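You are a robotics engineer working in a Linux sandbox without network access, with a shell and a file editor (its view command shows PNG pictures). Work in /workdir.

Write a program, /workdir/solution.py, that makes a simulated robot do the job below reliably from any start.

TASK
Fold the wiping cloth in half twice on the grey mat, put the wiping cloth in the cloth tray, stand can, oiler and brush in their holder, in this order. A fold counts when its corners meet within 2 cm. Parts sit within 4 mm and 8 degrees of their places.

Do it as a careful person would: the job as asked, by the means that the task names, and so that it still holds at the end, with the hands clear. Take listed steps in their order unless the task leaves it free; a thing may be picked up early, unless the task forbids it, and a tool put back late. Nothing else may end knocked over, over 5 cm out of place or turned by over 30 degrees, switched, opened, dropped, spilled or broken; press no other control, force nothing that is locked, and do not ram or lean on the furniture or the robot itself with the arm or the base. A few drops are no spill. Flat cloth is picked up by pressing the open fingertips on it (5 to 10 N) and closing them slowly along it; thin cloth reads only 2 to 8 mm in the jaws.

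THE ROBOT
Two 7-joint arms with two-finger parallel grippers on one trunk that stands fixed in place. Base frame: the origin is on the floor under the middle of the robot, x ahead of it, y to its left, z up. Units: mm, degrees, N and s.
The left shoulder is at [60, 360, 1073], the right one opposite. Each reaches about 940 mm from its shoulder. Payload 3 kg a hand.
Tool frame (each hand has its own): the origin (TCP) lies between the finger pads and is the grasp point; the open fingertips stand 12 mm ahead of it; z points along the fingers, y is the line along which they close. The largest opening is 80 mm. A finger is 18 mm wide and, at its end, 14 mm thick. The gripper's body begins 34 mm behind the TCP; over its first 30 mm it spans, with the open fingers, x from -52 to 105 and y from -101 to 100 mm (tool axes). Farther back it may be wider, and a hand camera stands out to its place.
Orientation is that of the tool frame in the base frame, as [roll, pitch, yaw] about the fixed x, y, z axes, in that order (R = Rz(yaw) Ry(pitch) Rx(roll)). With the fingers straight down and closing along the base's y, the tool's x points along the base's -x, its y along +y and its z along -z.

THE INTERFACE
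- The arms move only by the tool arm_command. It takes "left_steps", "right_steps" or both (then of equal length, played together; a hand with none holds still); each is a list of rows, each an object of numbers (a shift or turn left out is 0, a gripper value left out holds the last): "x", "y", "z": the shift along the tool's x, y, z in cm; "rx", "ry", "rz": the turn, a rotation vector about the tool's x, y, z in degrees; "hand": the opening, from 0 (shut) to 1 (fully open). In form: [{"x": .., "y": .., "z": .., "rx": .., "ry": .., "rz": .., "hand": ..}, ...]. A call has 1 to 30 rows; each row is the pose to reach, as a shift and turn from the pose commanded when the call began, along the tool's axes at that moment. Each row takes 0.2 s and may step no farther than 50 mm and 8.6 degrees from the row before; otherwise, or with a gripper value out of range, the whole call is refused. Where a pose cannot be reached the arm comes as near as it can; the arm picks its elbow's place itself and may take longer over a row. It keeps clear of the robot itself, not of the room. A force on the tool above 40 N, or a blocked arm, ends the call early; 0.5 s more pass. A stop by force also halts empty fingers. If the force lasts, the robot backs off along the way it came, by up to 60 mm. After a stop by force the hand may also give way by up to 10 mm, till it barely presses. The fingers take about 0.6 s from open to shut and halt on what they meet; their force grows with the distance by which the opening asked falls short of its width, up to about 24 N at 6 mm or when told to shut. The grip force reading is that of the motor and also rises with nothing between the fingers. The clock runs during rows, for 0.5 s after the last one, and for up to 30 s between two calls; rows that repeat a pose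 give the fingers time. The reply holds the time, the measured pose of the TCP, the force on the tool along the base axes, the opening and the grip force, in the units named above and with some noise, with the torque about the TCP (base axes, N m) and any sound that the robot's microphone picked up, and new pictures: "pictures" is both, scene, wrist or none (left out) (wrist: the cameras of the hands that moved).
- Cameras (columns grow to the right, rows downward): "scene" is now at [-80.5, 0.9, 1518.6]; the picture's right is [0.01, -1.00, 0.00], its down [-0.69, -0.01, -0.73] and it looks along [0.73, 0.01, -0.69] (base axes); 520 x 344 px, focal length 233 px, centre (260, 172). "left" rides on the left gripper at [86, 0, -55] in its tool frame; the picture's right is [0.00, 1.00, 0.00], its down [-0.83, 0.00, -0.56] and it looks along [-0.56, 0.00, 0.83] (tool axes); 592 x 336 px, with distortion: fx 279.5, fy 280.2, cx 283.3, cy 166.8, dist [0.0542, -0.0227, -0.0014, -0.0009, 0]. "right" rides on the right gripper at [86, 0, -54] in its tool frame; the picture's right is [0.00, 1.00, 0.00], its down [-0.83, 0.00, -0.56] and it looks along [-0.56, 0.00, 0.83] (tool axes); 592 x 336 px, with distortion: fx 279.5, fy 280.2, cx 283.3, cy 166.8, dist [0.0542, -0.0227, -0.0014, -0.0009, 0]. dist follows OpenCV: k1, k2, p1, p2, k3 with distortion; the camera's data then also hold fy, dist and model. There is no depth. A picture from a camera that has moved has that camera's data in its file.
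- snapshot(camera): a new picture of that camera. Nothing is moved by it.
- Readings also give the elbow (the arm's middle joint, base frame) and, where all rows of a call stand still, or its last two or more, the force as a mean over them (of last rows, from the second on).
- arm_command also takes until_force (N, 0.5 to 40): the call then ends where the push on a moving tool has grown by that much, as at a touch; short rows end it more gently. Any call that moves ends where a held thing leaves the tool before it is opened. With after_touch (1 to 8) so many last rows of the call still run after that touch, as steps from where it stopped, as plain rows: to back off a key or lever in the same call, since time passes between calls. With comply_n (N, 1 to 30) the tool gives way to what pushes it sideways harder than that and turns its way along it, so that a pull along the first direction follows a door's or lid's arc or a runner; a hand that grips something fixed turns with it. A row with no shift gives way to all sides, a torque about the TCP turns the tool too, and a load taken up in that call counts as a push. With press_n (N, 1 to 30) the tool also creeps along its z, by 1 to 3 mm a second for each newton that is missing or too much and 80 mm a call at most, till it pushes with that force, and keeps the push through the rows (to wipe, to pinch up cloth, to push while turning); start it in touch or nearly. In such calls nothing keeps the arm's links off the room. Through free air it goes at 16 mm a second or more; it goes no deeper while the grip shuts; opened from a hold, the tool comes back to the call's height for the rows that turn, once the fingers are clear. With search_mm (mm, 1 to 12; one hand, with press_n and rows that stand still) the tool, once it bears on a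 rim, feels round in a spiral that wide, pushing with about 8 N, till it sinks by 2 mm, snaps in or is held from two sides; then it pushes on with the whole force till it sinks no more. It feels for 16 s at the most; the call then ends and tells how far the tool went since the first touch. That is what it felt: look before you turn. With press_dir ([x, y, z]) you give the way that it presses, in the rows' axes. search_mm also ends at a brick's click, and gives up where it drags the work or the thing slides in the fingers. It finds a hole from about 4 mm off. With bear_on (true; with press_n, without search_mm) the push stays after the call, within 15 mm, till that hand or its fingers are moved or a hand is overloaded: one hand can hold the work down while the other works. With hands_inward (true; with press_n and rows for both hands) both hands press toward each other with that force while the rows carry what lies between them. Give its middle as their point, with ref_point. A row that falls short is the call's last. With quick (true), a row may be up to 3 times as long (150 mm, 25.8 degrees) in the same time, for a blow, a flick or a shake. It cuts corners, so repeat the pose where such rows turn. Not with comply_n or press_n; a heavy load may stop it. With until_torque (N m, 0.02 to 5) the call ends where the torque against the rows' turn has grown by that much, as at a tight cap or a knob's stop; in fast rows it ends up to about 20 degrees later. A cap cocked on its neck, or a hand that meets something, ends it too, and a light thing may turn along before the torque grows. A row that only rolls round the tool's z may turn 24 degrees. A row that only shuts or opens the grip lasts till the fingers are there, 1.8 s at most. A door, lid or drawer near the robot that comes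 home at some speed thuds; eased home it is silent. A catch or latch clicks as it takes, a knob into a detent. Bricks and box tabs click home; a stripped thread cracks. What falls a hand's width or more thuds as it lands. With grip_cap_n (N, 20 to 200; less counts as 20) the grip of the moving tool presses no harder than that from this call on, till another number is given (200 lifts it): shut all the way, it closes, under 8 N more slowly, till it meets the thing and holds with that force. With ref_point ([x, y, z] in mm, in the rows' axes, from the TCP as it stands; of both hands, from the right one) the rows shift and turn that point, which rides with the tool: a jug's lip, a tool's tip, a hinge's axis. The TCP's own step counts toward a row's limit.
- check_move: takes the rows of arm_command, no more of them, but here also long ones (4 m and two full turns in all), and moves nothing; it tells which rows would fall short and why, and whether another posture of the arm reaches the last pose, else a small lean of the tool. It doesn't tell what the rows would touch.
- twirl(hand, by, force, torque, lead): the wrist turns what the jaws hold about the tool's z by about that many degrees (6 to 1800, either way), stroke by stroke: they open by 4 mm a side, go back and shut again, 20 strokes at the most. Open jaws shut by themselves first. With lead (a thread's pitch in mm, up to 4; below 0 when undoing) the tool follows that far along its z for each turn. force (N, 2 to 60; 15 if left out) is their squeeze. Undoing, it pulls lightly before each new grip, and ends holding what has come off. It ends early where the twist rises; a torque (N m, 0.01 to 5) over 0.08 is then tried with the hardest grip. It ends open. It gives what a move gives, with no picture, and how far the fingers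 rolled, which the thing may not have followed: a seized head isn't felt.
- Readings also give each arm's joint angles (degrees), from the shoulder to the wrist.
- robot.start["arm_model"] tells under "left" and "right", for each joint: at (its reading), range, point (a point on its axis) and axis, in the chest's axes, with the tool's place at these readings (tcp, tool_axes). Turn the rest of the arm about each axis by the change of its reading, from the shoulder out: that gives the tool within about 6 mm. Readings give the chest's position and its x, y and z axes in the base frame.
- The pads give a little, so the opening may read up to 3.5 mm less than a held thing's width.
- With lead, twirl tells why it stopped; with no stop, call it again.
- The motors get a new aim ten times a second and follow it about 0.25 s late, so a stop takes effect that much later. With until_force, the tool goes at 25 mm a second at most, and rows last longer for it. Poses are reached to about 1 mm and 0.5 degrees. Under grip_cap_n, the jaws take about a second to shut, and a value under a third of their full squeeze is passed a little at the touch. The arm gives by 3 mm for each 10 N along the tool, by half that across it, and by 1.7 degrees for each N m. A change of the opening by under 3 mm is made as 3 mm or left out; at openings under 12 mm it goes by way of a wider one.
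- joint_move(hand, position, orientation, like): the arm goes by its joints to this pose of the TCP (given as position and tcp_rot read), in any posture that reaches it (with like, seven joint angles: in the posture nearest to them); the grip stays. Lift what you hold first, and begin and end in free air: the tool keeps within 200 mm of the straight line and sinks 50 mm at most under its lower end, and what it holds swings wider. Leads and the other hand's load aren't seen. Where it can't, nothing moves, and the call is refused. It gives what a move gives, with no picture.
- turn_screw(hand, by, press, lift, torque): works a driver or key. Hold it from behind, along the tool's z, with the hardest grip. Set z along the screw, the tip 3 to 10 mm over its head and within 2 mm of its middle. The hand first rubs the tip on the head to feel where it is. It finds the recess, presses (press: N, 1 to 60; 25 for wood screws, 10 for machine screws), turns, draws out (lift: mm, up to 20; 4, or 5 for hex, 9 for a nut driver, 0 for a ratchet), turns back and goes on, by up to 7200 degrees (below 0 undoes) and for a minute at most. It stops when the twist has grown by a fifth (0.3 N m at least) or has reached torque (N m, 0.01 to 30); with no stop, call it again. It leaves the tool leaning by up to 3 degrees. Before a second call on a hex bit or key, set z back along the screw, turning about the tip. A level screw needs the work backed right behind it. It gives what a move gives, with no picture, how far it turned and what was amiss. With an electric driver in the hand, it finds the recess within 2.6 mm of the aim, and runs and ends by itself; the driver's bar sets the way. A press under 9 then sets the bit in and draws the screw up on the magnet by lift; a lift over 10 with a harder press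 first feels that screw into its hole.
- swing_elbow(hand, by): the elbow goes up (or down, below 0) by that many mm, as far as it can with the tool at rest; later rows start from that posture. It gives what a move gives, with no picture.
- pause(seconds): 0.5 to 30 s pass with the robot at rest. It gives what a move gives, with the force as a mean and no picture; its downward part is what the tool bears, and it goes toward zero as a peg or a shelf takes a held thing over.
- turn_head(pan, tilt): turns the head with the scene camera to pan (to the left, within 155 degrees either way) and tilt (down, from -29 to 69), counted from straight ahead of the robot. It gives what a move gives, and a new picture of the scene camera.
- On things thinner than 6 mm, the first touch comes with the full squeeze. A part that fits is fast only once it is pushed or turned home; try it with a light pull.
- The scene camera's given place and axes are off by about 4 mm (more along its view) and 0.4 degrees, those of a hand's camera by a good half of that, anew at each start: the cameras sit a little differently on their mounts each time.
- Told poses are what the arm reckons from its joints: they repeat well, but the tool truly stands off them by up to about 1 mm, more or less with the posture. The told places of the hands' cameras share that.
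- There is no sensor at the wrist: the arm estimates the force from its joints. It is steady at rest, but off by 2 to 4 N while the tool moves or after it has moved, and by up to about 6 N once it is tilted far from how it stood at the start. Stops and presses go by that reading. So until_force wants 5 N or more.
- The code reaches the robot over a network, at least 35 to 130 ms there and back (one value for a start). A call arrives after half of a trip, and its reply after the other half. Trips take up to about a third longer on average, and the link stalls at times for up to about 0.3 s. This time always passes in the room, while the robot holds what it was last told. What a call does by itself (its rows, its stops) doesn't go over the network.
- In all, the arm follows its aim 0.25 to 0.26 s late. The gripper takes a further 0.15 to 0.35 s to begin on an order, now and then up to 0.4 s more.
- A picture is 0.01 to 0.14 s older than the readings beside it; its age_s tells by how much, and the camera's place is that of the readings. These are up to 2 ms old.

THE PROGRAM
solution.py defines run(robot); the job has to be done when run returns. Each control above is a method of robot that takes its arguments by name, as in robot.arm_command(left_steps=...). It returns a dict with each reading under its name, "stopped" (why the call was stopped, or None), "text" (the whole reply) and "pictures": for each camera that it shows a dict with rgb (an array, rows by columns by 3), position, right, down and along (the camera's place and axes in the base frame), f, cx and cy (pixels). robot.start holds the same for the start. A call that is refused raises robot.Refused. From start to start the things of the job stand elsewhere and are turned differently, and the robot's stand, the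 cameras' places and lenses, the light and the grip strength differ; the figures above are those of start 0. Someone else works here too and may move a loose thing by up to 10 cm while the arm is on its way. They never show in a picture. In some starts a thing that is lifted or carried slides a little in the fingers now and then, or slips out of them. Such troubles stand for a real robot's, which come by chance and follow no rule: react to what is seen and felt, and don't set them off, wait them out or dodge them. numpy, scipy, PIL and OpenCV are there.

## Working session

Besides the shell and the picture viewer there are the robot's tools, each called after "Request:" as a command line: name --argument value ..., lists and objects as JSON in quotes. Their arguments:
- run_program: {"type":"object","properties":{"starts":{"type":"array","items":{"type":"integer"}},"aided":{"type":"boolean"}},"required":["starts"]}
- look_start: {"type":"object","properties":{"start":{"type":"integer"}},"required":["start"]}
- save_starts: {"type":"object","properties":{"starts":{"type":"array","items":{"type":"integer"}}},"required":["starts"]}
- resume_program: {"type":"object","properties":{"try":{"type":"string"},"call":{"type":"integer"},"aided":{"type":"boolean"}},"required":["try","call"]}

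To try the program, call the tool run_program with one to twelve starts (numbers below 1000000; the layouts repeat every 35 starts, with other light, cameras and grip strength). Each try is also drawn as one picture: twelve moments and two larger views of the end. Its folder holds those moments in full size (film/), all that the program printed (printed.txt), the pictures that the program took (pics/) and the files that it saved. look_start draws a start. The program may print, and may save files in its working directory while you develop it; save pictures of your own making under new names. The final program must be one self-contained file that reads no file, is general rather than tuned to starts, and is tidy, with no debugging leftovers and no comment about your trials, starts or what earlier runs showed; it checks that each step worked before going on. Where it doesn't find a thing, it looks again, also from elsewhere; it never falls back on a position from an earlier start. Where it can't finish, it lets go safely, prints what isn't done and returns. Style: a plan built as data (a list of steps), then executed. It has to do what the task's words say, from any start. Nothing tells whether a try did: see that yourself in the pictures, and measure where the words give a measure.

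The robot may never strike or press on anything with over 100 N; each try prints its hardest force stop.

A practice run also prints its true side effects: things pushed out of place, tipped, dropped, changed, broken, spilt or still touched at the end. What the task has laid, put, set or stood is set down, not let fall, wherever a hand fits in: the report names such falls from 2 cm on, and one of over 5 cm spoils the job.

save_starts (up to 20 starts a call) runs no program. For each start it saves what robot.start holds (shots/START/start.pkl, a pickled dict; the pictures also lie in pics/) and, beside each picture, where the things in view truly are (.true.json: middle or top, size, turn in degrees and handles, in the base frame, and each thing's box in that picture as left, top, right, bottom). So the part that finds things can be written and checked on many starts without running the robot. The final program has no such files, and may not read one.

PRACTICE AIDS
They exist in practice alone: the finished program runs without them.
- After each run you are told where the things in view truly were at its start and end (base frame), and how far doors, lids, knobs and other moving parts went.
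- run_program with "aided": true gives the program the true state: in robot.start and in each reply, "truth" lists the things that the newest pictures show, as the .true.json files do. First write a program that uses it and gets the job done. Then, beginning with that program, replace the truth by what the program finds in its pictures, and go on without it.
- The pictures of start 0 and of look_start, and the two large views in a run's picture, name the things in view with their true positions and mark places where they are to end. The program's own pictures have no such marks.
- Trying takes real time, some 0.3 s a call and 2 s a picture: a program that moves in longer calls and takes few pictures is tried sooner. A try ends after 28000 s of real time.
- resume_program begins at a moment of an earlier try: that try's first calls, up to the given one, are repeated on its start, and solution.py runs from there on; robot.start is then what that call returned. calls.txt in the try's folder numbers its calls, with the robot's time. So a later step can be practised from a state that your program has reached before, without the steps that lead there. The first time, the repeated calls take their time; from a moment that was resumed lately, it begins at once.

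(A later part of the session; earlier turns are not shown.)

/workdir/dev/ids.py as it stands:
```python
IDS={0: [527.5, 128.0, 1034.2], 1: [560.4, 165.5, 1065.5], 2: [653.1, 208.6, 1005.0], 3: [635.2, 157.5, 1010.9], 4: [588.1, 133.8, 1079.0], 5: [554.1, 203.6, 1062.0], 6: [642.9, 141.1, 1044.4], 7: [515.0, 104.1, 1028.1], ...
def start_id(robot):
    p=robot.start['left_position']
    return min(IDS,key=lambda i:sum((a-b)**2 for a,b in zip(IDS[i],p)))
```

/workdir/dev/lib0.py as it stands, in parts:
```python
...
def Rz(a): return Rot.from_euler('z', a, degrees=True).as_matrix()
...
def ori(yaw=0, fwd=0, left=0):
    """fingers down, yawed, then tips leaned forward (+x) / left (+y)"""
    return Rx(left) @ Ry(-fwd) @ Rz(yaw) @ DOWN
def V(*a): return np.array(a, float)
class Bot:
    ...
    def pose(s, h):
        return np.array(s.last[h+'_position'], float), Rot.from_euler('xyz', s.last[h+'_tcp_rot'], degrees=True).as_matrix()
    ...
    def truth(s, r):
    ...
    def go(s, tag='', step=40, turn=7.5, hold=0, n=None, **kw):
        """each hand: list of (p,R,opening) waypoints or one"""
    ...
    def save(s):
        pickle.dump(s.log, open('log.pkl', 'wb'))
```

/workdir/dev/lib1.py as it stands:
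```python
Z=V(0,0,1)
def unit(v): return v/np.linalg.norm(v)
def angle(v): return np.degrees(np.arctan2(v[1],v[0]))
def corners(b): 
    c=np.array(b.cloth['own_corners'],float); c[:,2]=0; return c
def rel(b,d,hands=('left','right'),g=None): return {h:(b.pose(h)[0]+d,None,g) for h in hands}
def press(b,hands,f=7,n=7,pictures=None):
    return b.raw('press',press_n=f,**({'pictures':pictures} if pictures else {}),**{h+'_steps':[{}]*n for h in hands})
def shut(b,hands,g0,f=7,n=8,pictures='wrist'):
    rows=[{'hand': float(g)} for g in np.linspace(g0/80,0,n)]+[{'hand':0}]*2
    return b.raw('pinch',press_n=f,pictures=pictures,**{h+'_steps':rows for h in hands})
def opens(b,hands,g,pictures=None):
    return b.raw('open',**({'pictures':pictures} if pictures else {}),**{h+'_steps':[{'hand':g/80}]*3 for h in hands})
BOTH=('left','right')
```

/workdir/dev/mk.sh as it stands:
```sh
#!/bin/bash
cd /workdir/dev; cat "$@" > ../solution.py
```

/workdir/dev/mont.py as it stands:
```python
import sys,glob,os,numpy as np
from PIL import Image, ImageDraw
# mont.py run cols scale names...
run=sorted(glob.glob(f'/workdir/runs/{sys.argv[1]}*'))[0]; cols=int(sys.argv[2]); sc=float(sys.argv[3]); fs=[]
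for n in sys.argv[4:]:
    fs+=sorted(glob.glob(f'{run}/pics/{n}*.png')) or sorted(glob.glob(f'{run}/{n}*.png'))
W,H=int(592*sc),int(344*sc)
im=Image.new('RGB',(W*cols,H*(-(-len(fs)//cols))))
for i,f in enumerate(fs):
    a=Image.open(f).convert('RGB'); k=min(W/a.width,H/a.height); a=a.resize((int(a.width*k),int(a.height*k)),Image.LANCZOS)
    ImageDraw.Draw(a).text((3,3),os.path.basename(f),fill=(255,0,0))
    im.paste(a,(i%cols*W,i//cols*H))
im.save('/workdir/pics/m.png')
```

Request:
run_program --starts '[1,2,3,4]' --aided true

```text
start 1: the program ran to its end; ended at 38 s after 15 calls; force stops 0; side effects: none; picture: runs/006_start1/film.png
truly, at the start (base frame, mm): wiping cloth middle [765.0, 195.0, 742.0], its own corners [[604.0, 327.0, 741.0], [633.0, 33.0, 741.0], [926.0, 79.0, 741.0], [899.0, 343.0, 741.0]], 95% lying open; grey mat top [760.0, 200.0, 740.0], turned -90.0 degrees; cloth tray top [818.0, -135.0, 744.0], turned -90.0 degrees; cleaner can middle [628.0, -323.0, 802.0], turned -94.0 degrees; oiler middle [731.0, -333.0, 792.0], turned -125.0 degrees; dusting brush middle [849.0, -315.0, 799.0], turned -89.0 degrees; cloth tray middle [818.0, -135.0, 755.0], turned -90.0 degrees
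truly, at the end (base frame, mm): wiping cloth middle [711.0, 163.0, 741.0], its own corners [[562.0, 309.0, 741.0], [566.0, 12.0, 741.0], [854.0, 17.0, 741.0], [852.0, 316.0, 741.0]], 99% lying open; grey mat top [760.0, 200.0, 740.0], turned -90.0 degrees; cloth tray top [818.0, -135.0, 744.0], turned -90.0 degrees; cleaner can middle [628.0, -323.0, 802.0], turned -94.0 degrees; oiler middle [731.0, -333.0, 792.0], turned -125.0 degrees; dusting brush middle [849.0, -315.0, 799.0], turned -89.0 degrees; cloth tray middle [818.0, -135.0, 755.0], turned -90.0 degrees
179.8, -0.3, -89.5] F[-0.9, -0.2, -0.6] o=0.0 g=2.8
      cloth {'centre': [711.0, 163.0, 741.0], 'top_z': 746.0, 'own_corners': [[562.0, 309.0, 741.0], [566.0, 12.0, 741.0], [854.0, 17.0, 741.0], [852.0, 316.0, 741.0]], 'lies_open': 0.99}
[10] lift t=27.1 real=66 stop=None | l [745.4, 292.0, 904.9] [170.1, -0.3, 90.0] F[-1.0, -2.1, 1.4] o=0.0 g=0.6 | r [745.4, 27.5, 905.3] [-170.1, 0.2, -89.9] F[-0.2, 0.6, -0.4] o=0.0 g=3.0
      cloth {'centre': [711.0, 163.0, 741.0], 'top_z': 746.0, 'own_corners': [[562.0, 309.0, 741.0], [566.0, 12.0, 741.0], [854.0, 17.0, 741.0], [852.0, 316.0, 741.0]], 'lies_open': 0.99}
[11] lay t=28.6 real=69 stop=None | l [699.9, 292.2, 870.0] [174.9, 0.3, 89.9] F[-1.1, -1.3, -0.7] o=0.0 g=0.1 | r [699.8, 27.9, 869.9] [-174.8, 0.0, -89.9] F[0.3, 0.4, -0.6] o=0.0 g=2.7
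      cloth {'centre': [711.0, 163.0, 741.0], 'top_z': 746.0, 'own_corners': [[562.0, 309.0, 741.0], [566.0, 12.0, 741.0], [854.0, 17.0, 741.0], [852.0, 316.0, 741.0]], 'lies_open': 0.99}
[12] lay t=31.5 real=73 stop=None | l [595.3, 292.2, 761.6] [179.9, 0.0, 90.0] F[-0.5, -1.9, -0.1] o=0.0 g=0.6 | r [595.2, 27.0, 762.1] [-179.8, -0.3, -90.0] F[0.4, 0.9, 0.3] o=0.0 g=2.6
      cloth {'centre': [711.0, 163.0, 741.0], 'top_z': 746.0, 'own_corners': [[562.0, 309.0, 741.0], [566.0, 12.0, 741.0], [854.0, 17.0, 741.0], [852.0, 316.0, 741.0]], 'lies_open': 0.99}
[13] open t=33.3 real=76 stop=None | l [595.2, 292.3, 761.6] [179.9, 0.0, 90.0] F[-0.1, -1.7, 0.0] o=29.9 g=0.1 | r [595.5, 27.4, 762.0] [179.7, -0.3, -90.1] F[0.7, 1.1, 0.1] o=29.9 g=0.1
      cloth {'centre': [711.0, 163.0, 741.0], 'top_z': 746.0, 'own_corners': [[562.0, 309.0, 741.0], [566.0, 12.0, 741.0], [854.0, 17.0, 741.0], [852.0, 316.0, 741.0]], 'lies_open': 0.99}
[14] up t=34.8 real=79 stop=None | l [594.7, 292.3, 821.3] [179.9, 0.0, 90.0] F[0.5, -1.8, 0.0] o=29.9 g=0.0 | r [594.4, 27.1, 821.6] [179.8, -0.3, -90.0] F[0.5, -0.1, -1.2] o=29.9 g=0.0
      cloth {'centre': [711.0, 163.0, 741.0], 'top_z': 746.0, 'own_corners': [[562.0, 309.0, 741.0], [566.0, 12.0, 741.0], [854.0, 17.0, 741.0], [852.0, 316.0, 741.0]], 'lies_open': 0.99}
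[15] view t=38.4 real=84 stop=None | l [600.1, 170.3, 950.6] [179.8, 0.0, 179.7] F[-0.5, -2.9, 0.9] o=79.9 g=0.1 | r [560.2, -151.0, 949.7] [-180.0, 0.3, -150.0] F[-0.1, 0.8, -0.2] o=79.9 g=0.0
      cloth {'centre': [711.0, 163.0, 741.0], 'top_z': 746.0, 'own_corners': [[562.0, 309.0, 741.0], [566.0, 12.0, 741.0], [854.0, 17.0, 741.0], [852.0, 316.0, 741.0]], 'lies_open': 0.99}

start 2: the program ran to its end; ended at 34 s after 11 calls; force stops 0; side effects: none; picture: runs/006_start2/film.png
truly, at the start (base frame, mm): wiping cloth middle [765.0, 195.0, 742.0], its own corners [[604.0, 327.0, 741.0], [633.0, 33.0, 741.0], [926.0, 79.0, 741.0], [899.0, 343.0, 741.0]], 95% lying open; grey mat top [760.0, 200.0, 740.0], turned -90.0 degrees; cloth tray top [818.0, -135.0, 744.0], turned -90.0 degrees; cleaner can middle [600.0, -264.0, 802.0], turned -120.0 degrees; oiler middle [651.0, -328.0, 792.0], turned -87.0 degrees; dusting brush middle [716.0, -311.0, 799.0], turned -97.0 degrees; cloth tray middle [818.0, -135.0, 755.0], turned -90.0 degrees
truly, at the end (base frame, mm): wiping cloth middle [762.0, 194.0, 742.0], its own corners [[601.0, 326.0, 741.0], [629.0, 33.0, 741.0], [921.0, 72.0, 741.0], [895.0, 347.0, 741.0]], 96% lying open; grey mat top [760.0, 200.0, 740.0], turned -90.0 degrees; cloth tray top [818.0, -135.0, 744.0], turned -90.0 degrees; cleaner can middle [600.0, -264.0, 802.0], turned -120.0 degrees; oiler middle [651.0, -328.0, 792.0], turned -87.0 degrees; dusting brush middle [716.0, -311.0, 799.0], turned -97.0 degrees; cloth tray middle [818.0, -135.0, 755.0], turned -90.0 degrees
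g=25.3 | r [643.0, 48.1, 800.6] [179.8, -0.2, -84.5] F[-0.6, -1.2, 1.6] o=0.0 g=25.1
      cloth {'centre': [762.0, 194.0, 742.0], 'top_z': 761.0, 'own_corners': [[601.0, 326.0, 741.0], [629.0, 33.0, 741.0], [921.0, 72.0, 741.0], [895.0, 347.0, 741.0]], 'lies_open': 0.96}
[6] lift t=23.0 real=55 stop=None | l [575.2, 293.6, 924.8] [-179.9, -0.2, 90.0] F[-2.3, 1.4, -0.1] o=0.0 g=24.9 | r [575.2, 24.8, 924.8] [-179.9, 0.2, -89.8] F[-0.7, -0.2, 0.9] o=0.0 g=25.3
[7] lower t=24.5 real=59 stop=None | l [585.3, 294.5, 880.3] [-179.9, 0.3, 90.0] F[-1.2, 0.8, 1.2] o=0.0 g=24.7 | r [584.5, 26.0, 879.5] [-180.0, 0.1, -90.3] F[-1.2, -0.2, 1.7] o=0.0 g=25.7
      cloth {'centre': [762.0, 194.0, 742.0], 'top_z': 761.0, 'own_corners': [[601.0, 326.0, 741.0], [629.0, 33.0, 741.0], [921.0, 72.0, 741.0], [895.0, 347.0, 741.0]], 'lies_open': 0.96}
[8] fold t=27.7 real=66 stop=None | l [762.1, 321.7, 815.0] [-179.9, -0.2, 90.0] F[-2.1, 0.9, -0.2] o=0.0 g=24.9 | r [751.2, 52.4, 816.8] [179.9, 0.1, -90.3] F[-0.8, -1.5, 3.0] o=0.0 g=24.9
      ['right hand out of reach, approached as far as the arm can: row 13 (row 13: the arm is stretched; short by 11.0 mm and 0.0 degrees)']
      cloth {'centre': [762.0, 194.0, 742.0], 'top_z': 761.0, 'own_corners': [[601.0, 326.0, 741.0], [629.0, 33.0, 741.0], [921.0, 72.0, 741.0], [895.0, 347.0, 741.0]], 'lies_open': 0.96}
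[9] open t=29.3 real=69 stop=None | l [761.9, 322.1, 815.0] [180.0, -0.2, 90.0] F[-1.3, 1.4, -0.2] o=29.9 g=0.1 | r [751.4, 52.4, 818.3] [-180.0, 0.1, -89.8] F[-0.9, -1.8, 2.2] o=29.9 g=0.1
      cloth {'centre': [762.0, 194.0, 742.0], 'top_z': 761.0, 'own_corners': [[601.0, 326.0, 741.0], [629.0, 33.0, 741.0], [921.0, 72.0, 741.0], [895.0, 347.0, 741.0]], 'lies_open': 0.96}
[10] up t=30.7 real=72 stop=None | l [762.0, 322.6, 874.4] [-179.9, -0.2, 90.0] F[-2.5, 2.2, -0.6] o=29.9 g=0.1 | r [751.5, 52.7, 876.8] [179.9, 0.1, -89.8] F[-0.3, 0.4, -0.2] o=29.9 g=0.1
      cloth {'centre': [762.0, 194.0, 742.0], 'top_z': 761.0, 'own_corners': [[601.0, 326.0, 741.0], [629.0, 33.0, 741.0], [921.0, 72.0, 741.0], [895.0, 347.0, 741.0]], 'lies_open': 0.96}
[11] view t=33.9 real=76 stop=None | l [600.6, 170.9, 950.5] [180.0, -0.1, -179.6] F[-0.2, 4.4, -1.1] o=79.7 g=0.0 | r [559.4, -149.1, 951.3] [-179.7, 0.0, -150.4] F[-1.6, 1.4, -0.1] o=79.9 g=0.1
      cloth {'centre': [762.0, 194.0, 742.0], 'top_z': 761.0, 'own_corners': [[601.0, 326.0, 741.0], [629.0, 33.0, 741.0], [921.0, 72.0, 741.0], [895.0, 347.0, 741.0]], 'lies_open': 0.96}

start 3: the program ran to its end; ended at 28 s after 11 calls; force stops 0; side effects: none; picture: runs/006_start3/film.png
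truly, at the start (base frame, mm): wiping cloth middle [765.0, 195.0, 742.0], its own corners [[604.0, 327.0, 741.0], [633.0, 33.0, 741.0], [926.0, 79.0, 741.0], [899.0, 343.0, 741.0]], 95% lying open; grey mat top [760.0, 200.0, 740.0], turned -90.0 degrees; cloth tray top [818.0, -135.0, 744.0], turned -90.0 degrees; cleaner can middle [596.0, -336.0, 802.0], turned -70.0 degrees; oiler middle [828.0, -326.0, 792.0], turned -91.0 degrees; dusting brush middle [704.0, -327.0, 799.0], turned -98.0 degrees; cloth tray middle [818.0, -135.0, 755.0], turned -90.0 degrees
truly, at the end (base frame, mm): wiping cloth middle [759.0, 194.0, 742.0], its own corners [[602.0, 323.0, 741.0], [632.0, 34.0, 741.0], [920.0, 75.0, 741.0], [892.0, 347.0, 741.0]], 96% lying open; grey mat top [760.0, 200.0, 740.0], turned -90.0 degrees; cloth tray top [818.0, -135.0, 744.0], turned -90.0 degrees; cleaner can middle [596.0, -336.0, 802.0], turned -70.0 degrees; oiler middle [828.0, -326.0, 792.0], turned -91.0 degrees; dusting brush middle [704.0, -327.0, 799.0], turned -98.0 degrees; cloth tray middle [818.0, -135.0, 755.0], turned -90.0 degrees
8] o=0.0 g=17.4 | r [642.6, 46.5, 799.5] [179.5, -0.1, -39.3] F[-0.6, 1.0, -1.0] o=0.0 g=16.8
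      cloth {'centre': [759.0, 194.0, 742.0], 'top_z': 762.0, 'own_corners': [[602.0, 323.0, 741.0], [632.0, 34.0, 741.0], [920.0, 75.0, 741.0], [892.0, 347.0, 741.0]], 'lies_open': 0.96}
[6] lift t=14.9 real=34 stop=None | l [575.2, 295.3, 924.4] [179.9, 0.1, 45.0] F[0.1, 0.5, -1.5] o=0.0 g=17.1 | r [575.3, 24.5, 923.8] [-179.9, -0.3, -45.0] F[-1.6, 0.7, 0.6] o=0.0 g=17.5
[7] lower t=16.4 real=38 stop=None | l [585.0, 294.2, 881.1] [180.0, 0.1, 45.0] F[-0.2, -2.1, -0.1] o=0.0 g=17.2 | r [584.9, 25.5, 880.9] [-179.9, 0.4, -45.2] F[-0.9, -2.0, 0.3] o=0.0 g=17.5
      cloth {'centre': [759.0, 194.0, 742.0], 'top_z': 762.0, 'own_corners': [[602.0, 323.0, 741.0], [632.0, 34.0, 741.0], [920.0, 75.0, 741.0], [892.0, 347.0, 741.0]], 'lies_open': 0.96}
[8] fold t=19.8 real=45 stop=None | l [761.2, 324.6, 815.0] [180.0, 0.1, 45.0] F[-0.7, -1.2, 0.2] o=0.0 g=17.0 | r [752.1, 51.8, 818.2] [-180.0, 0.1, -45.1] F[-0.4, -1.6, 0.2] o=0.0 g=17.6
      ['right hand out of reach, approached as far as the arm can: row 13 (row 13: the arm is stretched; short by 9.0 mm and 0.0 degrees)']
      cloth {'centre': [759.0, 194.0, 742.0], 'top_z': 762.0, 'own_corners': [[602.0, 323.0, 741.0], [632.0, 34.0, 741.0], [920.0, 75.0, 741.0], [892.0, 347.0, 741.0]], 'lies_open': 0.96}
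[9] open t=21.5 real=48 stop=None | l [761.0, 324.6, 814.9] [180.0, 0.1, 45.0] F[-0.8, -1.1, 0.3] o=30.0 g=0.1 | r [752.0, 51.8, 818.2] [-180.0, 0.0, -45.1] F[-0.6, -1.7, 0.1] o=30.0 g=0.0
      cloth {'centre': [759.0, 194.0, 742.0], 'top_z': 762.0, 'own_corners': [[602.0, 323.0, 741.0], [632.0, 34.0, 741.0], [920.0, 75.0, 741.0], [892.0, 347.0, 741.0]], 'lies_open': 0.96}
[10] up t=22.9 real=52 stop=None | l [760.7, 324.1, 875.1] [180.0, 0.1, 45.0] F[-0.9, -1.0, -1.5] o=30.0 g=0.1 | r [752.6, 51.3, 878.4] [179.9, 0.0, -45.1] F[-2.3, 1.0, 0.4] o=30.0 g=0.0
      cloth {'centre': [759.0, 194.0, 742.0], 'top_z': 762.0, 'own_corners': [[602.0, 323.0, 741.0], [632.0, 34.0, 741.0], [920.0, 75.0, 741.0], [892.0, 347.0, 741.0]], 'lies_open': 0.96}
[11] view t=27.4 real=58 stop=None | l [600.6, 169.8, 949.5] [179.8, 0.3, -179.6] F[-0.8, -0.8, 0.2] o=80.0 g=0.0 | r [559.5, -149.8, 949.5] [-180.0, 0.4, -150.0] F[-0.7, 1.7, 0.7] o=80.0 g=0.1
      cloth {'centre': [759.0, 194.0, 742.0], 'top_z': 762.0, 'own_corners': [[602.0, 323.0, 741.0], [632.0, 34.0, 741.0], [920.0, 75.0, 741.0], [892.0, 347.0, 741.0]], 'lies_open': 0.96}

start 4: the program ran to its end; ended at 24 s after 11 calls; force stops 0; side effects: none; picture: runs/006_start4/film.png
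truly, at the start (base frame, mm): wiping cloth middle [765.0, 195.0, 742.0], its own corners [[604.0, 327.0, 741.0], [633.0, 33.0, 741.0], [926.0, 79.0, 741.0], [899.0, 343.0, 741.0]], 95% lying open; grey mat top [760.0, 200.0, 740.0], turned -90.0 degrees; cloth tray top [818.0, -135.0, 744.0], turned -90.0 degrees; cleaner can middle [586.0, -308.0, 802.0], turned -89.0 degrees; oiler middle [734.0, -287.0, 792.0], turned -116.0 degrees; dusting brush middle [706.0, -337.0, 799.0], turned -56.0 degrees; cloth tray middle [818.0, -135.0, 755.0], turned -90.0 degrees
truly, at the end (base frame, mm): wiping cloth middle [762.0, 194.0, 742.0], its own corners [[601.0, 326.0, 741.0], [630.0, 33.0, 741.0], [920.0, 72.0, 741.0], [894.0, 347.0, 741.0]], 96% lying open; grey mat top [760.0, 200.0, 740.0], turned -90.0 degrees; cloth tray top [818.0, -135.0, 744.0], turned -90.0 degrees; cleaner can middle [586.0, -308.0, 802.0], turned -89.0 degrees; oiler middle [734.0, -287.0, 792.0], turned -116.0 degrees; dusting brush middle [706.0, -337.0, 799.0], turned -56.0 degrees; cloth tray middle [818.0, -135.0, 755.0], turned -90.0 degrees
.0 g=20.0 | r [641.0, 47.8, 804.3] [-179.9, 0.1, -84.3] F[-0.6, -0.7, -0.6] o=0.0 g=20.5
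      cloth {'centre': [762.0, 194.0, 742.0], 'top_z': 761.0, 'own_corners': [[601.0, 326.0, 741.0], [630.0, 33.0, 741.0], [920.0, 72.0, 741.0], [894.0, 347.0, 741.0]], 'lies_open': 0.96}
[6] lift t=12.3 real=28 stop=None | l [576.5, 294.5, 925.2] [-179.5, -0.1, 89.9] F[1.3, 2.9, -0.8] o=0.0 g=19.9 | r [575.3, 26.1, 924.0] [179.7, 0.0, -90.0] F[-0.4, -1.5, -0.9] o=0.0 g=20.4
[7] lower t=13.7 real=32 stop=None | l [584.6, 294.6, 880.1] [179.9, -0.2, 90.0] F[1.0, 0.4, -0.8] o=0.0 g=20.3 | r [584.8, 25.0, 881.1] [-179.9, -0.1, -90.0] F[0.4, -1.0, -0.3] o=0.0 g=20.9
      cloth {'centre': [762.0, 194.0, 742.0], 'top_z': 761.0, 'own_corners': [[601.0, 326.0, 741.0], [630.0, 33.0, 741.0], [920.0, 72.0, 741.0], [894.0, 347.0, 741.0]], 'lies_open': 0.96}
[8] fold t=17.0 real=40 stop=None | l [761.8, 322.2, 815.5] [-180.0, -0.1, 89.9] F[-1.1, 0.3, 0.0] o=0.0 g=19.8 | r [752.1, 50.6, 817.3] [179.8, 0.1, -89.9] F[-0.9, -0.4, 1.4] o=0.0 g=20.5
      ['right hand out of reach, approached as far as the arm can: row 13 (row 13: the arm is stretched; short by 10.0 mm and 0.0 degrees)']
      cloth {'centre': [762.0, 194.0, 742.0], 'top_z': 761.0, 'own_corners': [[601.0, 326.0, 741.0], [630.0, 33.0, 741.0], [920.0, 72.0, 741.0], [894.0, 347.0, 741.0]], 'lies_open': 0.96}
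[9] open t=18.8 real=43 stop=None | l [761.5, 322.2, 815.2] [-180.0, -0.2, 89.9] F[-0.6, 0.4, -0.4] o=29.9 g=0.0 | r [752.4, 50.8, 817.8] [179.9, 0.0, -89.9] F[-0.4, -0.1, 0.1] o=29.9 g=0.1
      cloth {'centre': [762.0, 194.0, 742.0], 'top_z': 761.0, 'own_corners': [[601.0, 326.0, 741.0], [630.0, 33.0, 741.0], [920.0, 72.0, 741.0], [894.0, 347.0, 741.0]], 'lies_open': 0.96}
[10] up t=20.3 real=46 stop=None | l [761.2, 322.2, 874.8] [-180.0, -0.2, 89.9] F[0.8, 0.6, 0.5] o=29.9 g=0.1 | r [752.2, 51.0, 877.5] [179.8, 0.0, -89.9] F[-1.2, -0.8, -1.1] o=29.9 g=0.0
      cloth {'centre': [762.0, 194.0, 742.0], 'top_z': 761.0, 'own_corners': [[601.0, 326.0, 741.0], [630.0, 33.0, 741.0], [920.0, 72.0, 741.0], [894.0, 347.0, 741.0]], 'lies_open': 0.96}
[11] view t=23.9 real=51 stop=None | l [599.9, 170.1, 950.5] [-179.7, 0.1, -179.9] F[-0.2, 1.5, 0.7] o=80.1 g=0.1 | r [559.4, -149.3, 950.1] [-179.7, 0.1, -150.1] F[0.7, -0.1, 0.9] o=80.1 g=0.1
      cloth {'centre': [762.0, 194.0, 742.0], 'top_z': 761.0, 'own_corners': [[601.0, 326.0, 741.0], [630.0, 33.0, 741.0], [920.0, 72.0, 741.0], [894.0, 347.0, 741.0]], 'lies_open': 0.96}
```

```bash
cd /workdir; ls runs
```

```text
002_start1
004_start1
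005_start1
006_start1
006_start2
006_start3
006_start4
```

```bash
cd /workdir; sed -i 's/^run=sorted.*; cols/runs=sys.argv[1].split(","); cols/; s/^for n in sys.argv\[4:\]:/for run,n in [(sorted(glob.glob(f"\/workdir\/runs\/{r}*"))[0],n) for r in runs for n in sys.argv[4:]]:/' dev/mont.py; grep -h pinch runs/006_start*/printed.txt | cut -c1-230; ls runs/006_start1/pics runs/006_start2/pics | grep left.png | tr '\n' ' '; python3 dev/mont.py 006_start2,006_start3,006_start4 3 1 001_l 002_l 003_l 004_l
```

```text
[8] pinch t=22.6 real=58 stop=None | l [707.5, 297.4, 754.2] [-179.9, 0.1, 90.8] F[-2.1, -1.6, 6.2] o=0.0 g=2.3 | r [710.5, 30.9, 754.1] [180.0, 0.3, -89.5] F[-0.7, 1.0, 7.7] o=0.0 g=2.9
[4] pinch t=18.7 real=48 stop=None | l [616.7, 316.7, 754.0] [179.6, 0.2, 95.5] F[-1.7, 1.2, 7.1] o=1.2 g=0.0 | r [643.3, 47.6, 754.0] [-179.9, 0.0, -84.0] F[-0.7, 0.6, 7.0] o=1.5 g=0.0
[4] pinch t=11.1 real=27 stop=None | l [616.7, 316.3, 753.9] [179.5, 0.1, 50.8] F[-0.4, -2.4, 7.3] o=0.0 g=16.9 | r [643.5, 45.8, 753.8] [-179.5, 0.1, -39.4] F[-1.0, 1.9, 6.7] o=0.0 g=17.6
[4] pinch t=8.6 real=20 stop=stopped in row 6 (left hand): the held thing left the tool; the commanded pose is now the measured one | l [614.0, 316.3, 754.1] [179.7, 0.2, 95.8] F[-0.1, 1.4, 2.6] o=6.5 g=0.2 | r [640.8, 46.6, 754.4
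000_left.png 005_left.png 006_left.png 009_left.png 010_left.png 012_left.png 013_left.png 014_left.png 016_left.png 017_left.png 018_left.png 020_left.png 000_left.png 004_left.png 005_left.png 007_left.png 009_left.png 011_left.png 012_left.png 013_left.png 015_left.png 
```

View /workdir/pics/m.png

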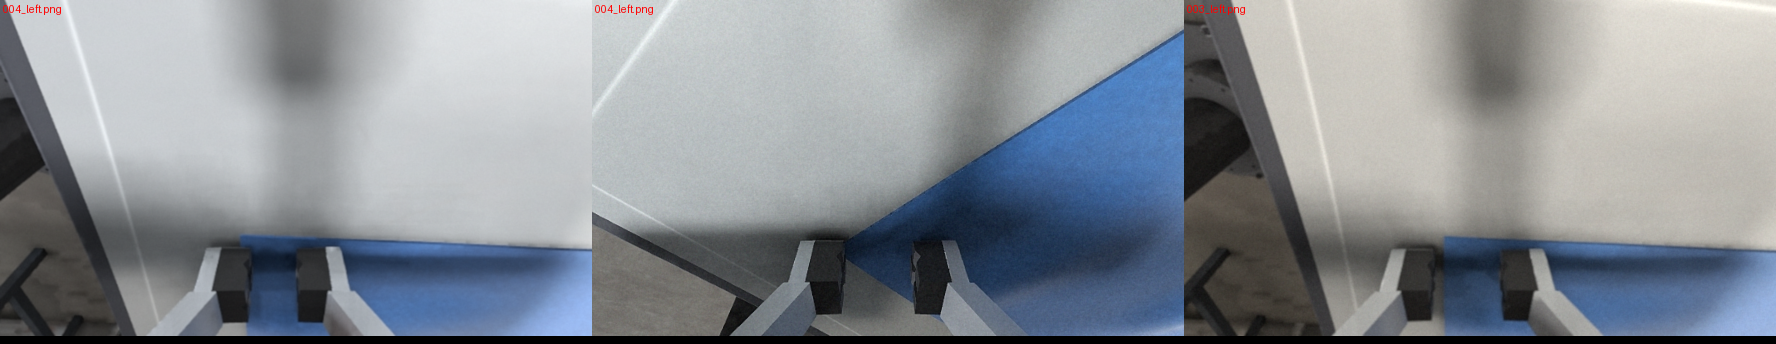

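```bash
cd /workdir/dev; cat >> lib1.py <<'E'
import builtins
_logf=open('log.txt','w')
def print(*a,**k): builtins.print(*a,**k,file=_logf,flush=True)
def say(*a): builtins.print(*a); print(*a)
def cloth(b,tag=''): say(tag,[[int(x) for x in c] for c in b.cloth['own_corners']],b.cloth['lies_open'],b.cloth['top_z'])
def predrag(b):
    A,B,C,D=corners(b); u=unit(A-B); v=V(u[1],-u[0],0); ang=angle(v)
    RL,RR=ori(ang-90),ori(ang+90)
    pl=A+25*v-25*u; pr=B+25*v+25*u
    b.go('view', left=(pl+Z*850, RL, 0), right=(pr+Z*850, RR, 0))
    b.go('above', left=(pl+Z*761, RL, 0), right=(pr+Z*761, RR, 0), hold=1)
    press(b,BOTH,5)
    W=np.linalg.norm(pl-pr); z=b.pose('left')[0][2]
    b.go('drag', left=(V(587,160+W/2,z), ori(-90), 0), right=(V(587,160-W/2,z), ori(90), 0), step=10, press_n=5)
    b.go('up', **rel(b,Z*40,g=40), pictures='wrist')
E
cat > e4.py <<'E'
def run(robot):
    b = Bot(robot); b.truth(robot.start); k=start_id(robot)
    g,f={1:(40,7),2:(50,7),3:(60,9)}[k]
    predrag(b)
    A,B,C,D=corners(b); u=unit(A+D-B-C); v=V(u[1],-u[0],0); ang=angle(v)
    RL,RR=ori(ang-90),ori(ang+90)
    pl=(A+D)/2-14*u; pr=(B+C)/2+14*u
    b.go('above', left=[(pl+Z*790, RL, g),(pl+Z*761, RL, g)], right=[(pr+Z*790, RR, g),(pr+Z*761, RR, g)], hold=1)
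    press(b,BOTH,f); r=shut(b,BOTH,g,f,n=12); say(r['left_opening'],r['right_opening'])
    pl,pr=b.pose('left')[0],b.pose('right')[0]
    W=np.linalg.norm(pl-pr)-2; yc=160; H=148-g/2+754
    def both(x,z,fwd=0): return dict(left=(V(x,yc+W/2,z),ori(-90,fwd),0), right=(V(x,yc-W/2,z),ori(90,fwd),0))
    b.go('lift', left=(pl+V(0,0,70)-u, RL, 0), right=(pr+V(0,0,70)+u, RR, 0), step=15, pictures='wrist')
    b.go('lift', **both(745,H+15,10), step=15, hold=3, pictures='wrist'); cloth(b,'hang')
    b.go('lay', **both(700,H-20,5), step=15, pictures='wrist')
    b.go('lay', **both(595,762,0), step=15, pictures='wrist')
    opens(b,BOTH,30)
    b.go('up', **rel(b,Z*60), step=15, pictures='wrist')
    b.go('view', left=(V(600,170,950), ori(0), 60), right=(V(560,-190,950), ori(30), 80), pictures='wrist'); cloth(b,'fold1')
    A,B,C,D=corners(b); u=unit(A+D-B-C); v=V(u[1],-u[0],0); ang=angle(v)
    p=(A+B+C+D)/4-v*70; R=ori(ang)
    b.go('above', left=[(p+Z*800,R,60),(p+Z*764,R,60)], hold=1)
    press(b,['left'],f); r=shut(b,['left'],60,f,n=12); say(r['left_opening'])
    b.go('lift', left=(p+Z*820,R,0), step=15, pictures='wrist'); cloth(b,'lift')
    b.go('lift', left=(p+Z*890,R,0), step=15); 
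    b.go('look', right=(V(600,-60,850), ori(60,0,30), 80), pictures='both'); cloth(b,'hang')
    b.go('lay', left=[(p+V(0,45,850),R,0),(p+V(0,140,766),R,0)], step=15, pictures='wrist')
    opens(b,['left'],30)
    b.go('view', left=[(p+V(0,140,830),R,30),(V(580,220,900),R,80)], pictures='wrist'); cloth(b,'fold2')
    b.save()
E
./mk.sh lib0.py ids.py lib1.py e4.py
```

```text
(no output)
```

Request:
run_program --starts '[1,2,3]' --aided true

```text
start 1: the program ran to its end; ended at 60 s after 24 calls; force stops 0; side effects: none; picture: runs/007_start1/film.png
truly, at the start (base frame, mm): wiping cloth middle [765.0, 195.0, 742.0], its own corners [[604.0, 327.0, 741.0], [633.0, 33.0, 741.0], [926.0, 79.0, 741.0], [899.0, 343.0, 741.0]], 95% lying open; grey mat top [760.0, 200.0, 740.0], turned -90.0 degrees; cloth tray top [818.0, -135.0, 744.0], turned -90.0 degrees; cleaner can middle [628.0, -323.0, 802.0], turned -94.0 degrees; oiler middle [731.0, -333.0, 792.0], turned -125.0 degrees; dusting brush middle [849.0, -315.0, 799.0], turned -89.0 degrees; cloth tray middle [818.0, -135.0, 755.0], turned -90.0 degrees
truly, at the end (base frame, mm): wiping cloth middle [653.0, 251.0, 749.0], its own corners [[720.0, 205.0, 741.0], [716.0, 155.0, 742.0], [748.0, 193.0, 741.0], [719.0, 232.0, 741.0]], 27% lying open; grey mat top [760.0, 200.0, 740.0], turned -90.0 degrees; cloth tray top [818.0, -135.0, 744.0], turned -90.0 degrees; cleaner can middle [628.0, -323.0, 802.0], turned -94.0 degrees; oiler middle [731.0, -333.0, 792.0], turned -125.0 degrees; cloth tray middle [818.0, -135.0, 755.0], turned -90.0 degrees
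2.7 2.7
hang [[756, 306, 749], [747, 10, 749], [761, 11, 751], [761, 307, 751]] 0.1 898.0
fold1 [[725, 308, 741], [724, 9, 742], [727, 10, 743], [727, 309, 743]] 0.5 756.0
9.5
lift [[729, 243, 741], [730, 47, 742], [747, 70, 742], [732, 244, 743]] 0.35 832.0
hang [[711, 176, 750], [718, 125, 741], [730, 171, 753], [706, 196, 754]] 0.11 898.0
fold2 [[720, 205, 741], [716, 155, 742], [748, 193, 741], [719, 232, 741]] 0.27 781.0

start 2: the program ran to its end; ended at 58 s after 24 calls; force stops 0; side effects: none; picture: runs/007_start2/film.png
truly, at the start (base frame, mm): wiping cloth middle [765.0, 195.0, 742.0], its own corners [[604.0, 327.0, 741.0], [633.0, 33.0, 741.0], [926.0, 79.0, 741.0], [899.0, 343.0, 741.0]], 95% lying open; grey mat top [760.0, 200.0, 740.0], turned -90.0 degrees; cloth tray top [818.0, -135.0, 744.0], turned -90.0 degrees; cleaner can middle [600.0, -264.0, 802.0], turned -120.0 degrees; oiler middle [651.0, -328.0, 792.0], turned -87.0 degrees; dusting brush middle [716.0, -311.0, 799.0], turned -97.0 degrees; cloth tray middle [818.0, -135.0, 755.0], turned -90.0 degrees
truly, at the end (base frame, mm): wiping cloth middle [652.0, 258.0, 745.0], its own corners [[724.0, 192.0, 743.0], [669.0, 153.0, 742.0], [718.0, 173.0, 744.0], [722.0, 194.0, 741.0]], 29% lying open; grey mat top [760.0, 200.0, 740.0], turned -90.0 degrees; cloth tray top [818.0, -135.0, 744.0], turned -90.0 degrees; cleaner can middle [600.0, -264.0, 802.0], turned -120.0 degrees; oiler middle [651.0, -328.0, 792.0], turned -87.0 degrees; dusting brush middle [716.0, -311.0, 799.0], turned -97.0 degrees; cloth tray middle [818.0, -135.0, 755.0], turned -90.0 degrees
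2.7 2.7
hang [[758, 307, 746], [749, 11, 744], [762, 13, 746], [764, 309, 748]] 0.11 894.0
fold1 [[727, 308, 741], [726, 9, 742], [727, 11, 743], [728, 310, 743]] 0.5 756.0
3.6
lift [[727, 247, 741], [714, 63, 741], [722, 68, 743], [729, 249, 743]] 0.31 831.0
hang [[717, 159, 753], [678, 150, 741], [715, 145, 750], [718, 163, 752]] 0.1 904.0
fold2 [[724, 192, 743], [669, 153, 742], [718, 173, 744], [722, 194, 741]] 0.29 767.0

start 3: the program ran to its end; ended at 65 s after 24 calls; force stops 0; side effects: none; picture: runs/007_start3/film.png
truly, at the start (base frame, mm): wiping cloth middle [765.0, 195.0, 742.0], its own corners [[604.0, 327.0, 741.0], [633.0, 33.0, 741.0], [926.0, 79.0, 741.0], [899.0, 343.0, 741.0]], 95% lying open; grey mat top [760.0, 200.0, 740.0], turned -90.0 degrees; cloth tray top [818.0, -135.0, 744.0], turned -90.0 degrees; cleaner can middle [596.0, -336.0, 802.0], turned -70.0 degrees; oiler middle [828.0, -326.0, 792.0], turned -91.0 degrees; dusting brush middle [704.0, -327.0, 799.0], turned -98.0 degrees; cloth tray middle [818.0, -135.0, 755.0], turned -90.0 degrees
truly, at the end (base frame, mm): wiping cloth middle [641.0, 252.0, 747.0], its own corners [[709.0, 181.0, 743.0], [660.0, 152.0, 741.0], [700.0, 169.0, 743.0], [705.0, 182.0, 741.0]], 26% lying open; grey mat top [760.0, 200.0, 740.0], turned -90.0 degrees; cloth tray top [818.0, -135.0, 744.0], turned -90.0 degrees; cleaner can middle [596.0, -336.0, 802.0], turned -70.0 degrees; oiler middle [828.0, -326.0, 792.0], turned -91.0 degrees; dusting brush middle [704.0, -327.0, 799.0], turned -98.0 degrees; cloth tray middle [818.0, -135.0, 755.0], turned -90.0 degrees
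4.2 4.0
hang [[745, 307, 755], [736, 10, 756], [741, 11, 757], [753, 309, 756]] 0.13 889.0
fold1 [[711, 308, 741], [710, 9, 742], [713, 10, 743], [714, 309, 743]] 0.47 763.0
4.6
lift [[714, 248, 741], [700, 64, 742], [703, 66, 743], [717, 249, 742]] 0.3 837.0
hang [[706, 159, 752], [650, 137, 741], [690, 149, 746], [702, 163, 749]] 0.09 909.0
fold2 [[709, 181, 743], [660, 152, 741], [700, 169, 743], [705, 182, 741]] 0.26 774.0
```

```bash
cd /workdir; ls runs/007_start2/pics | grep png | tr '\n' ' '; python3 - <<'E'
import glob,subprocess,os
fs=sorted(os.path.basename(f)[:-4] for f in glob.glob('/workdir/runs/007_start2/pics/*_left.png'))
rs=sorted(os.path.basename(f)[:-4] for f in glob.glob('/workdir/runs/007_start2/pics/*_right.png'))
subprocess.run(['python3','dev/mont.py','007_start2','3','1']+fs[2:-2]+[rs[-1]]+fs[-1:])
E
```

```text
000_left.png 000_right.png 000_scene.png 006_left.png 006_right.png 010_left.png 010_right.png 012_left.png 012_right.png 013_left.png 013_right.png 014_left.png 014_right.png 016_left.png 016_right.png 018_left.png 018_right.png 020_left.png 020_right.png 024_left.png 025_left.png 028_right.png 028_scene.png 029_left.png 031_left.png 
```

View /workdir/pics/m.png

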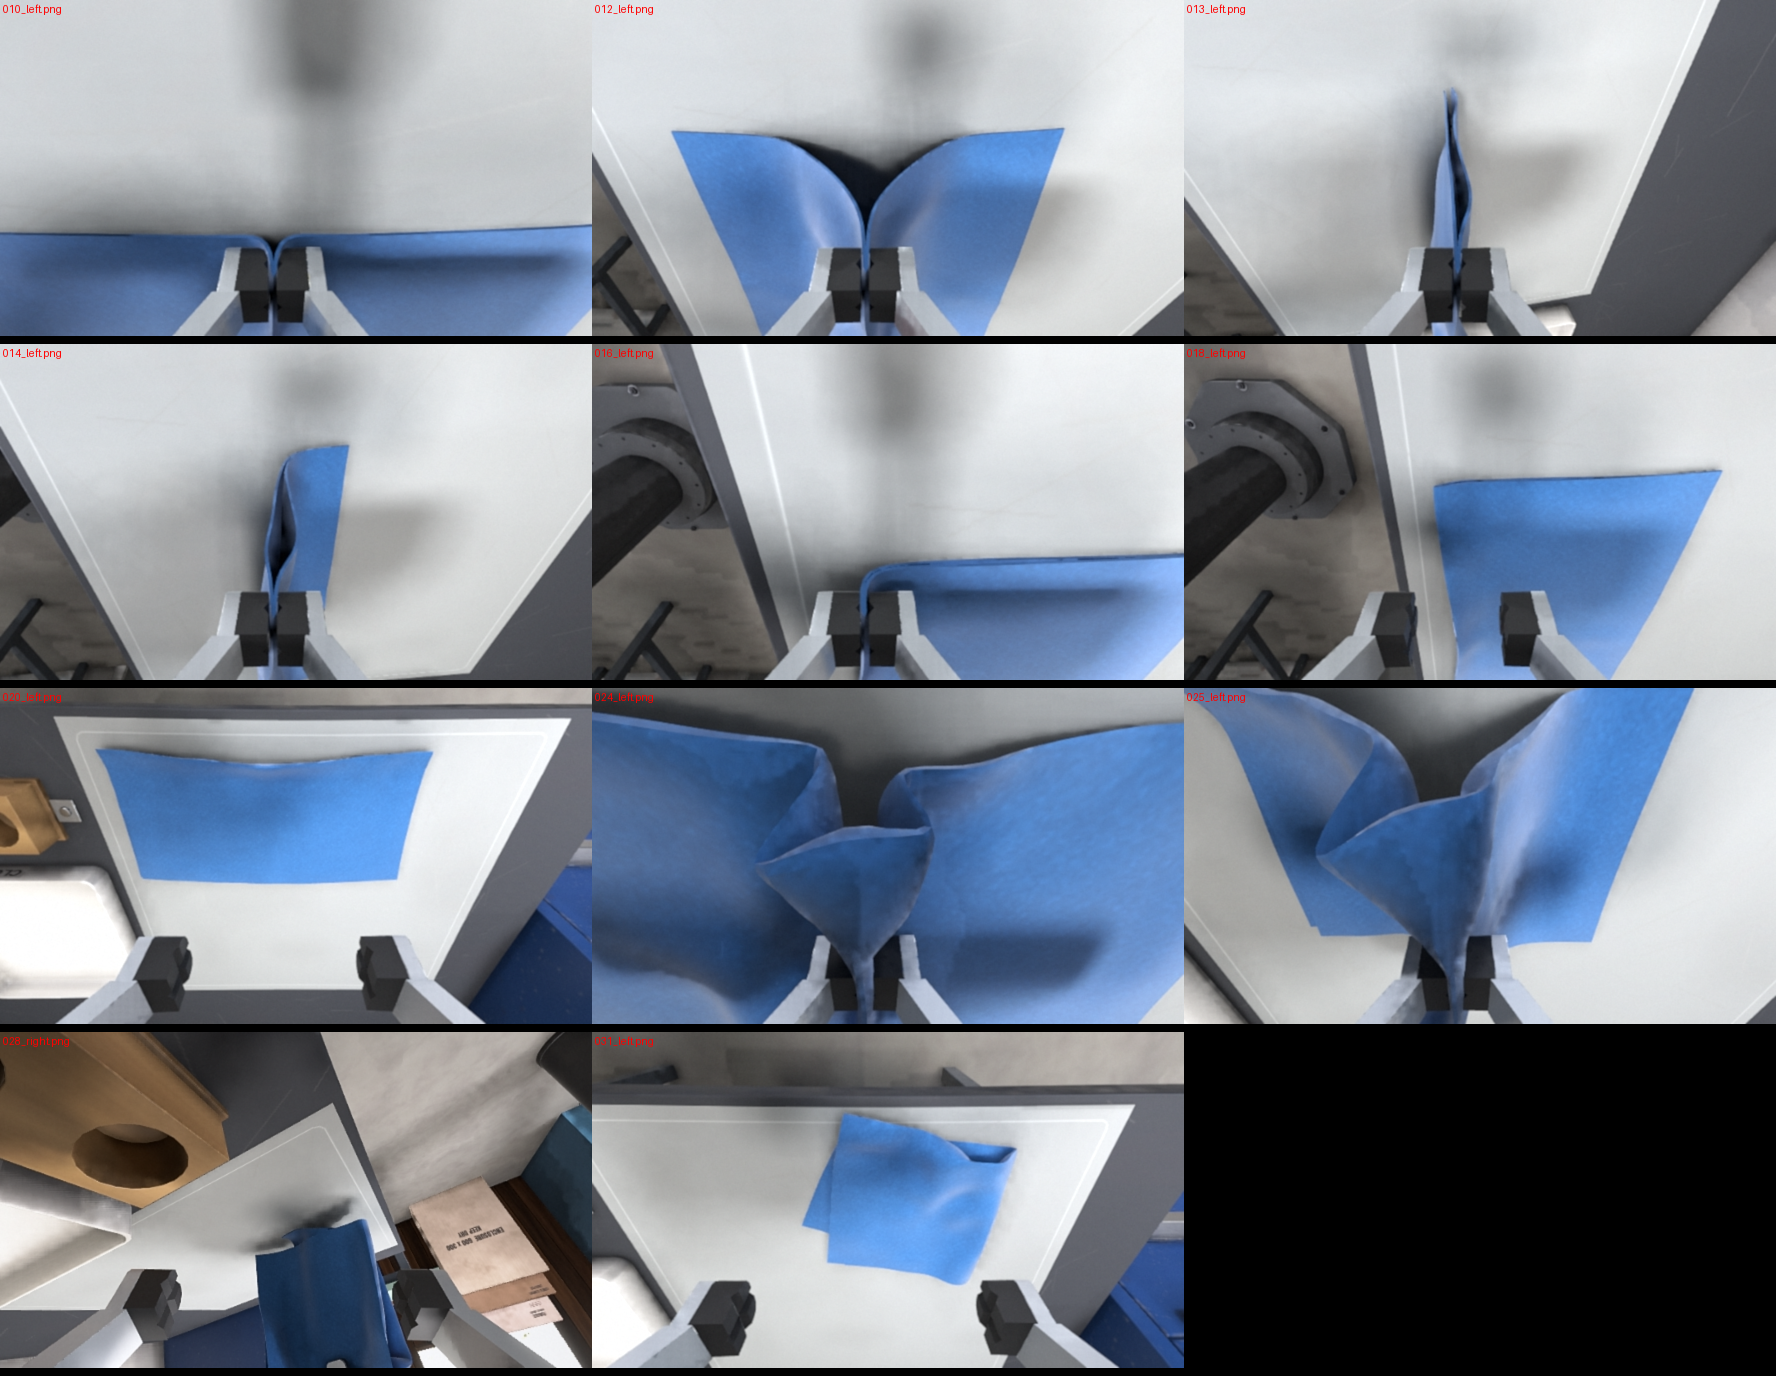

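```bash
cd /workdir/dev; cat >> lib1.py <<'E'
def slide(b,p0,a0,path,g=80,f=5):
    R=ori(a0)
    b.go('above', left=[(p0+Z*800,R,g),(p0+Z*764,R,g)], hold=1)
    press(b,['left'],f); z=b.pose('left')[0][2]
    b.go('slide', left=[(p+Z*z,ori(a),g) for p,a in path], step=10, turn=5, press_n=f)
    b.go('up', **rel(b,Z*40,['left']))
def spine(b,pl,pr,ang,g,f,lean,yc,x0,x1):
    def RR(h,a,fwd=0): return Rz(a)@(ori(-90,fwd,-lean) if h=='left' else ori(90,fwd,lean))
    u=unit(pl-pr); off=12*np.sin(np.radians(lean))
    pl=pl+off*u; pr=pr-off*u
    b.go('above', left=[(pl+Z*850+u*30, RR('left',ang), g),(pl+Z*790, RR('left',ang), g),(pl+Z*763, RR('left',ang), g)], right=[(pr+Z*850-u*30, RR('right',ang), g),(pr+Z*790, RR('right',ang), g),(pr+Z*763, RR('right',ang), g)], hold=1)
    press(b,BOTH,f); r=shut(b,BOTH,g,f,n=12); say(r['left_opening'],r['right_opening'])
    pl,pr=b.pose('left')[0],b.pose('right')[0]
    W=np.linalg.norm(pl-pr)-1; H=148-g/2+754
    def both(x,z,fwd=0): return dict(left=(V(x,yc+W/2,z),RR('left',0,fwd),0), right=(V(x,yc-W/2,z),RR('right',0,fwd),0))
    b.go('lift', left=(pl+V(0,0,70), None, 0), right=(pr+V(0,0,70), None, 0), step=15, pictures='wrist')
    b.go('lift', **both(x0,H+18,10), step=15, hold=3, pictures='wrist'); cloth(b,'hang')
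    b.go('lay', **both(x0-45,H-17,5), step=15)
    b.go('lay', **both(x1,763,0), step=15, pictures='wrist')
    opens(b,BOTH,30)
    b.go('up', **rel(b,Z*60), step=15)
E
cat > e5.py <<'E'
def run(robot):
    b = Bot(robot); b.truth(robot.start); k=start_id(robot)
    g,f,lean,turn={1:(50,7,8,-90),2:(60,8,5,-90),3:(50,8,10,90)}[k]
    if k==1: predrag(b)
    else:
        A,B,C,D=corners(b); u=unit(A-B); v=V(u[1],-u[0],0)
        slide(b,(A+B)/2+50*v,angle(v),[(V(565+50,160,0),0)])
        b.go('view', left=(V(600,170,950), ori(0), 60), pictures='wrist')
    cloth(b,'pre')
    A,B,C,D=corners(b); u=unit(A+D-B-C); v=V(u[1],-u[0],0); ang=angle(v)
    spine(b,(A+D)/2-14*u,(B+C)/2+14*u,ang,40,7,0,160,745,600)
    b.go('view', left=(V(600,170,950), ori(0), 60), right=(V(560,-120,950), ori(90), 80), pictures='wrist'); cloth(b,'fold1')
    A,B,C,D=corners(b); u=unit(A+D-B-C); v=V(u[1],-u[0],0); ang=angle(v)
    p=(A+B+C+D)/4-v*74
    slide(b,p,ang,[(V(700,160,0),turn*0.15),(V(711,160,0),turn)])
    b.go('view', left=(V(711,260,900), ori(-90), 60), pictures='wrist'); cloth(b,'turn')
    A,B,C,D=corners(b); v=unit(A+D-B-C)*(1 if turn<0 else -1); u=V(-v[1],v[0],0); ang=angle(v)
    p=(A+B+C+D)/4+u*74*(1 if turn<0 else -1)
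    spine(b,p+61*u,p-61*u,ang,g,f,lean,160,745,600)
    b.go('view', left=(V(580,190,900), ori(0), 60), right=(V(560,-120,950), ori(90), 80), pictures='wrist'); cloth(b,'fold2')
    b.save()
E
./mk.sh lib0.py ids.py lib1.py e5.py
```

```text
(no output)
```

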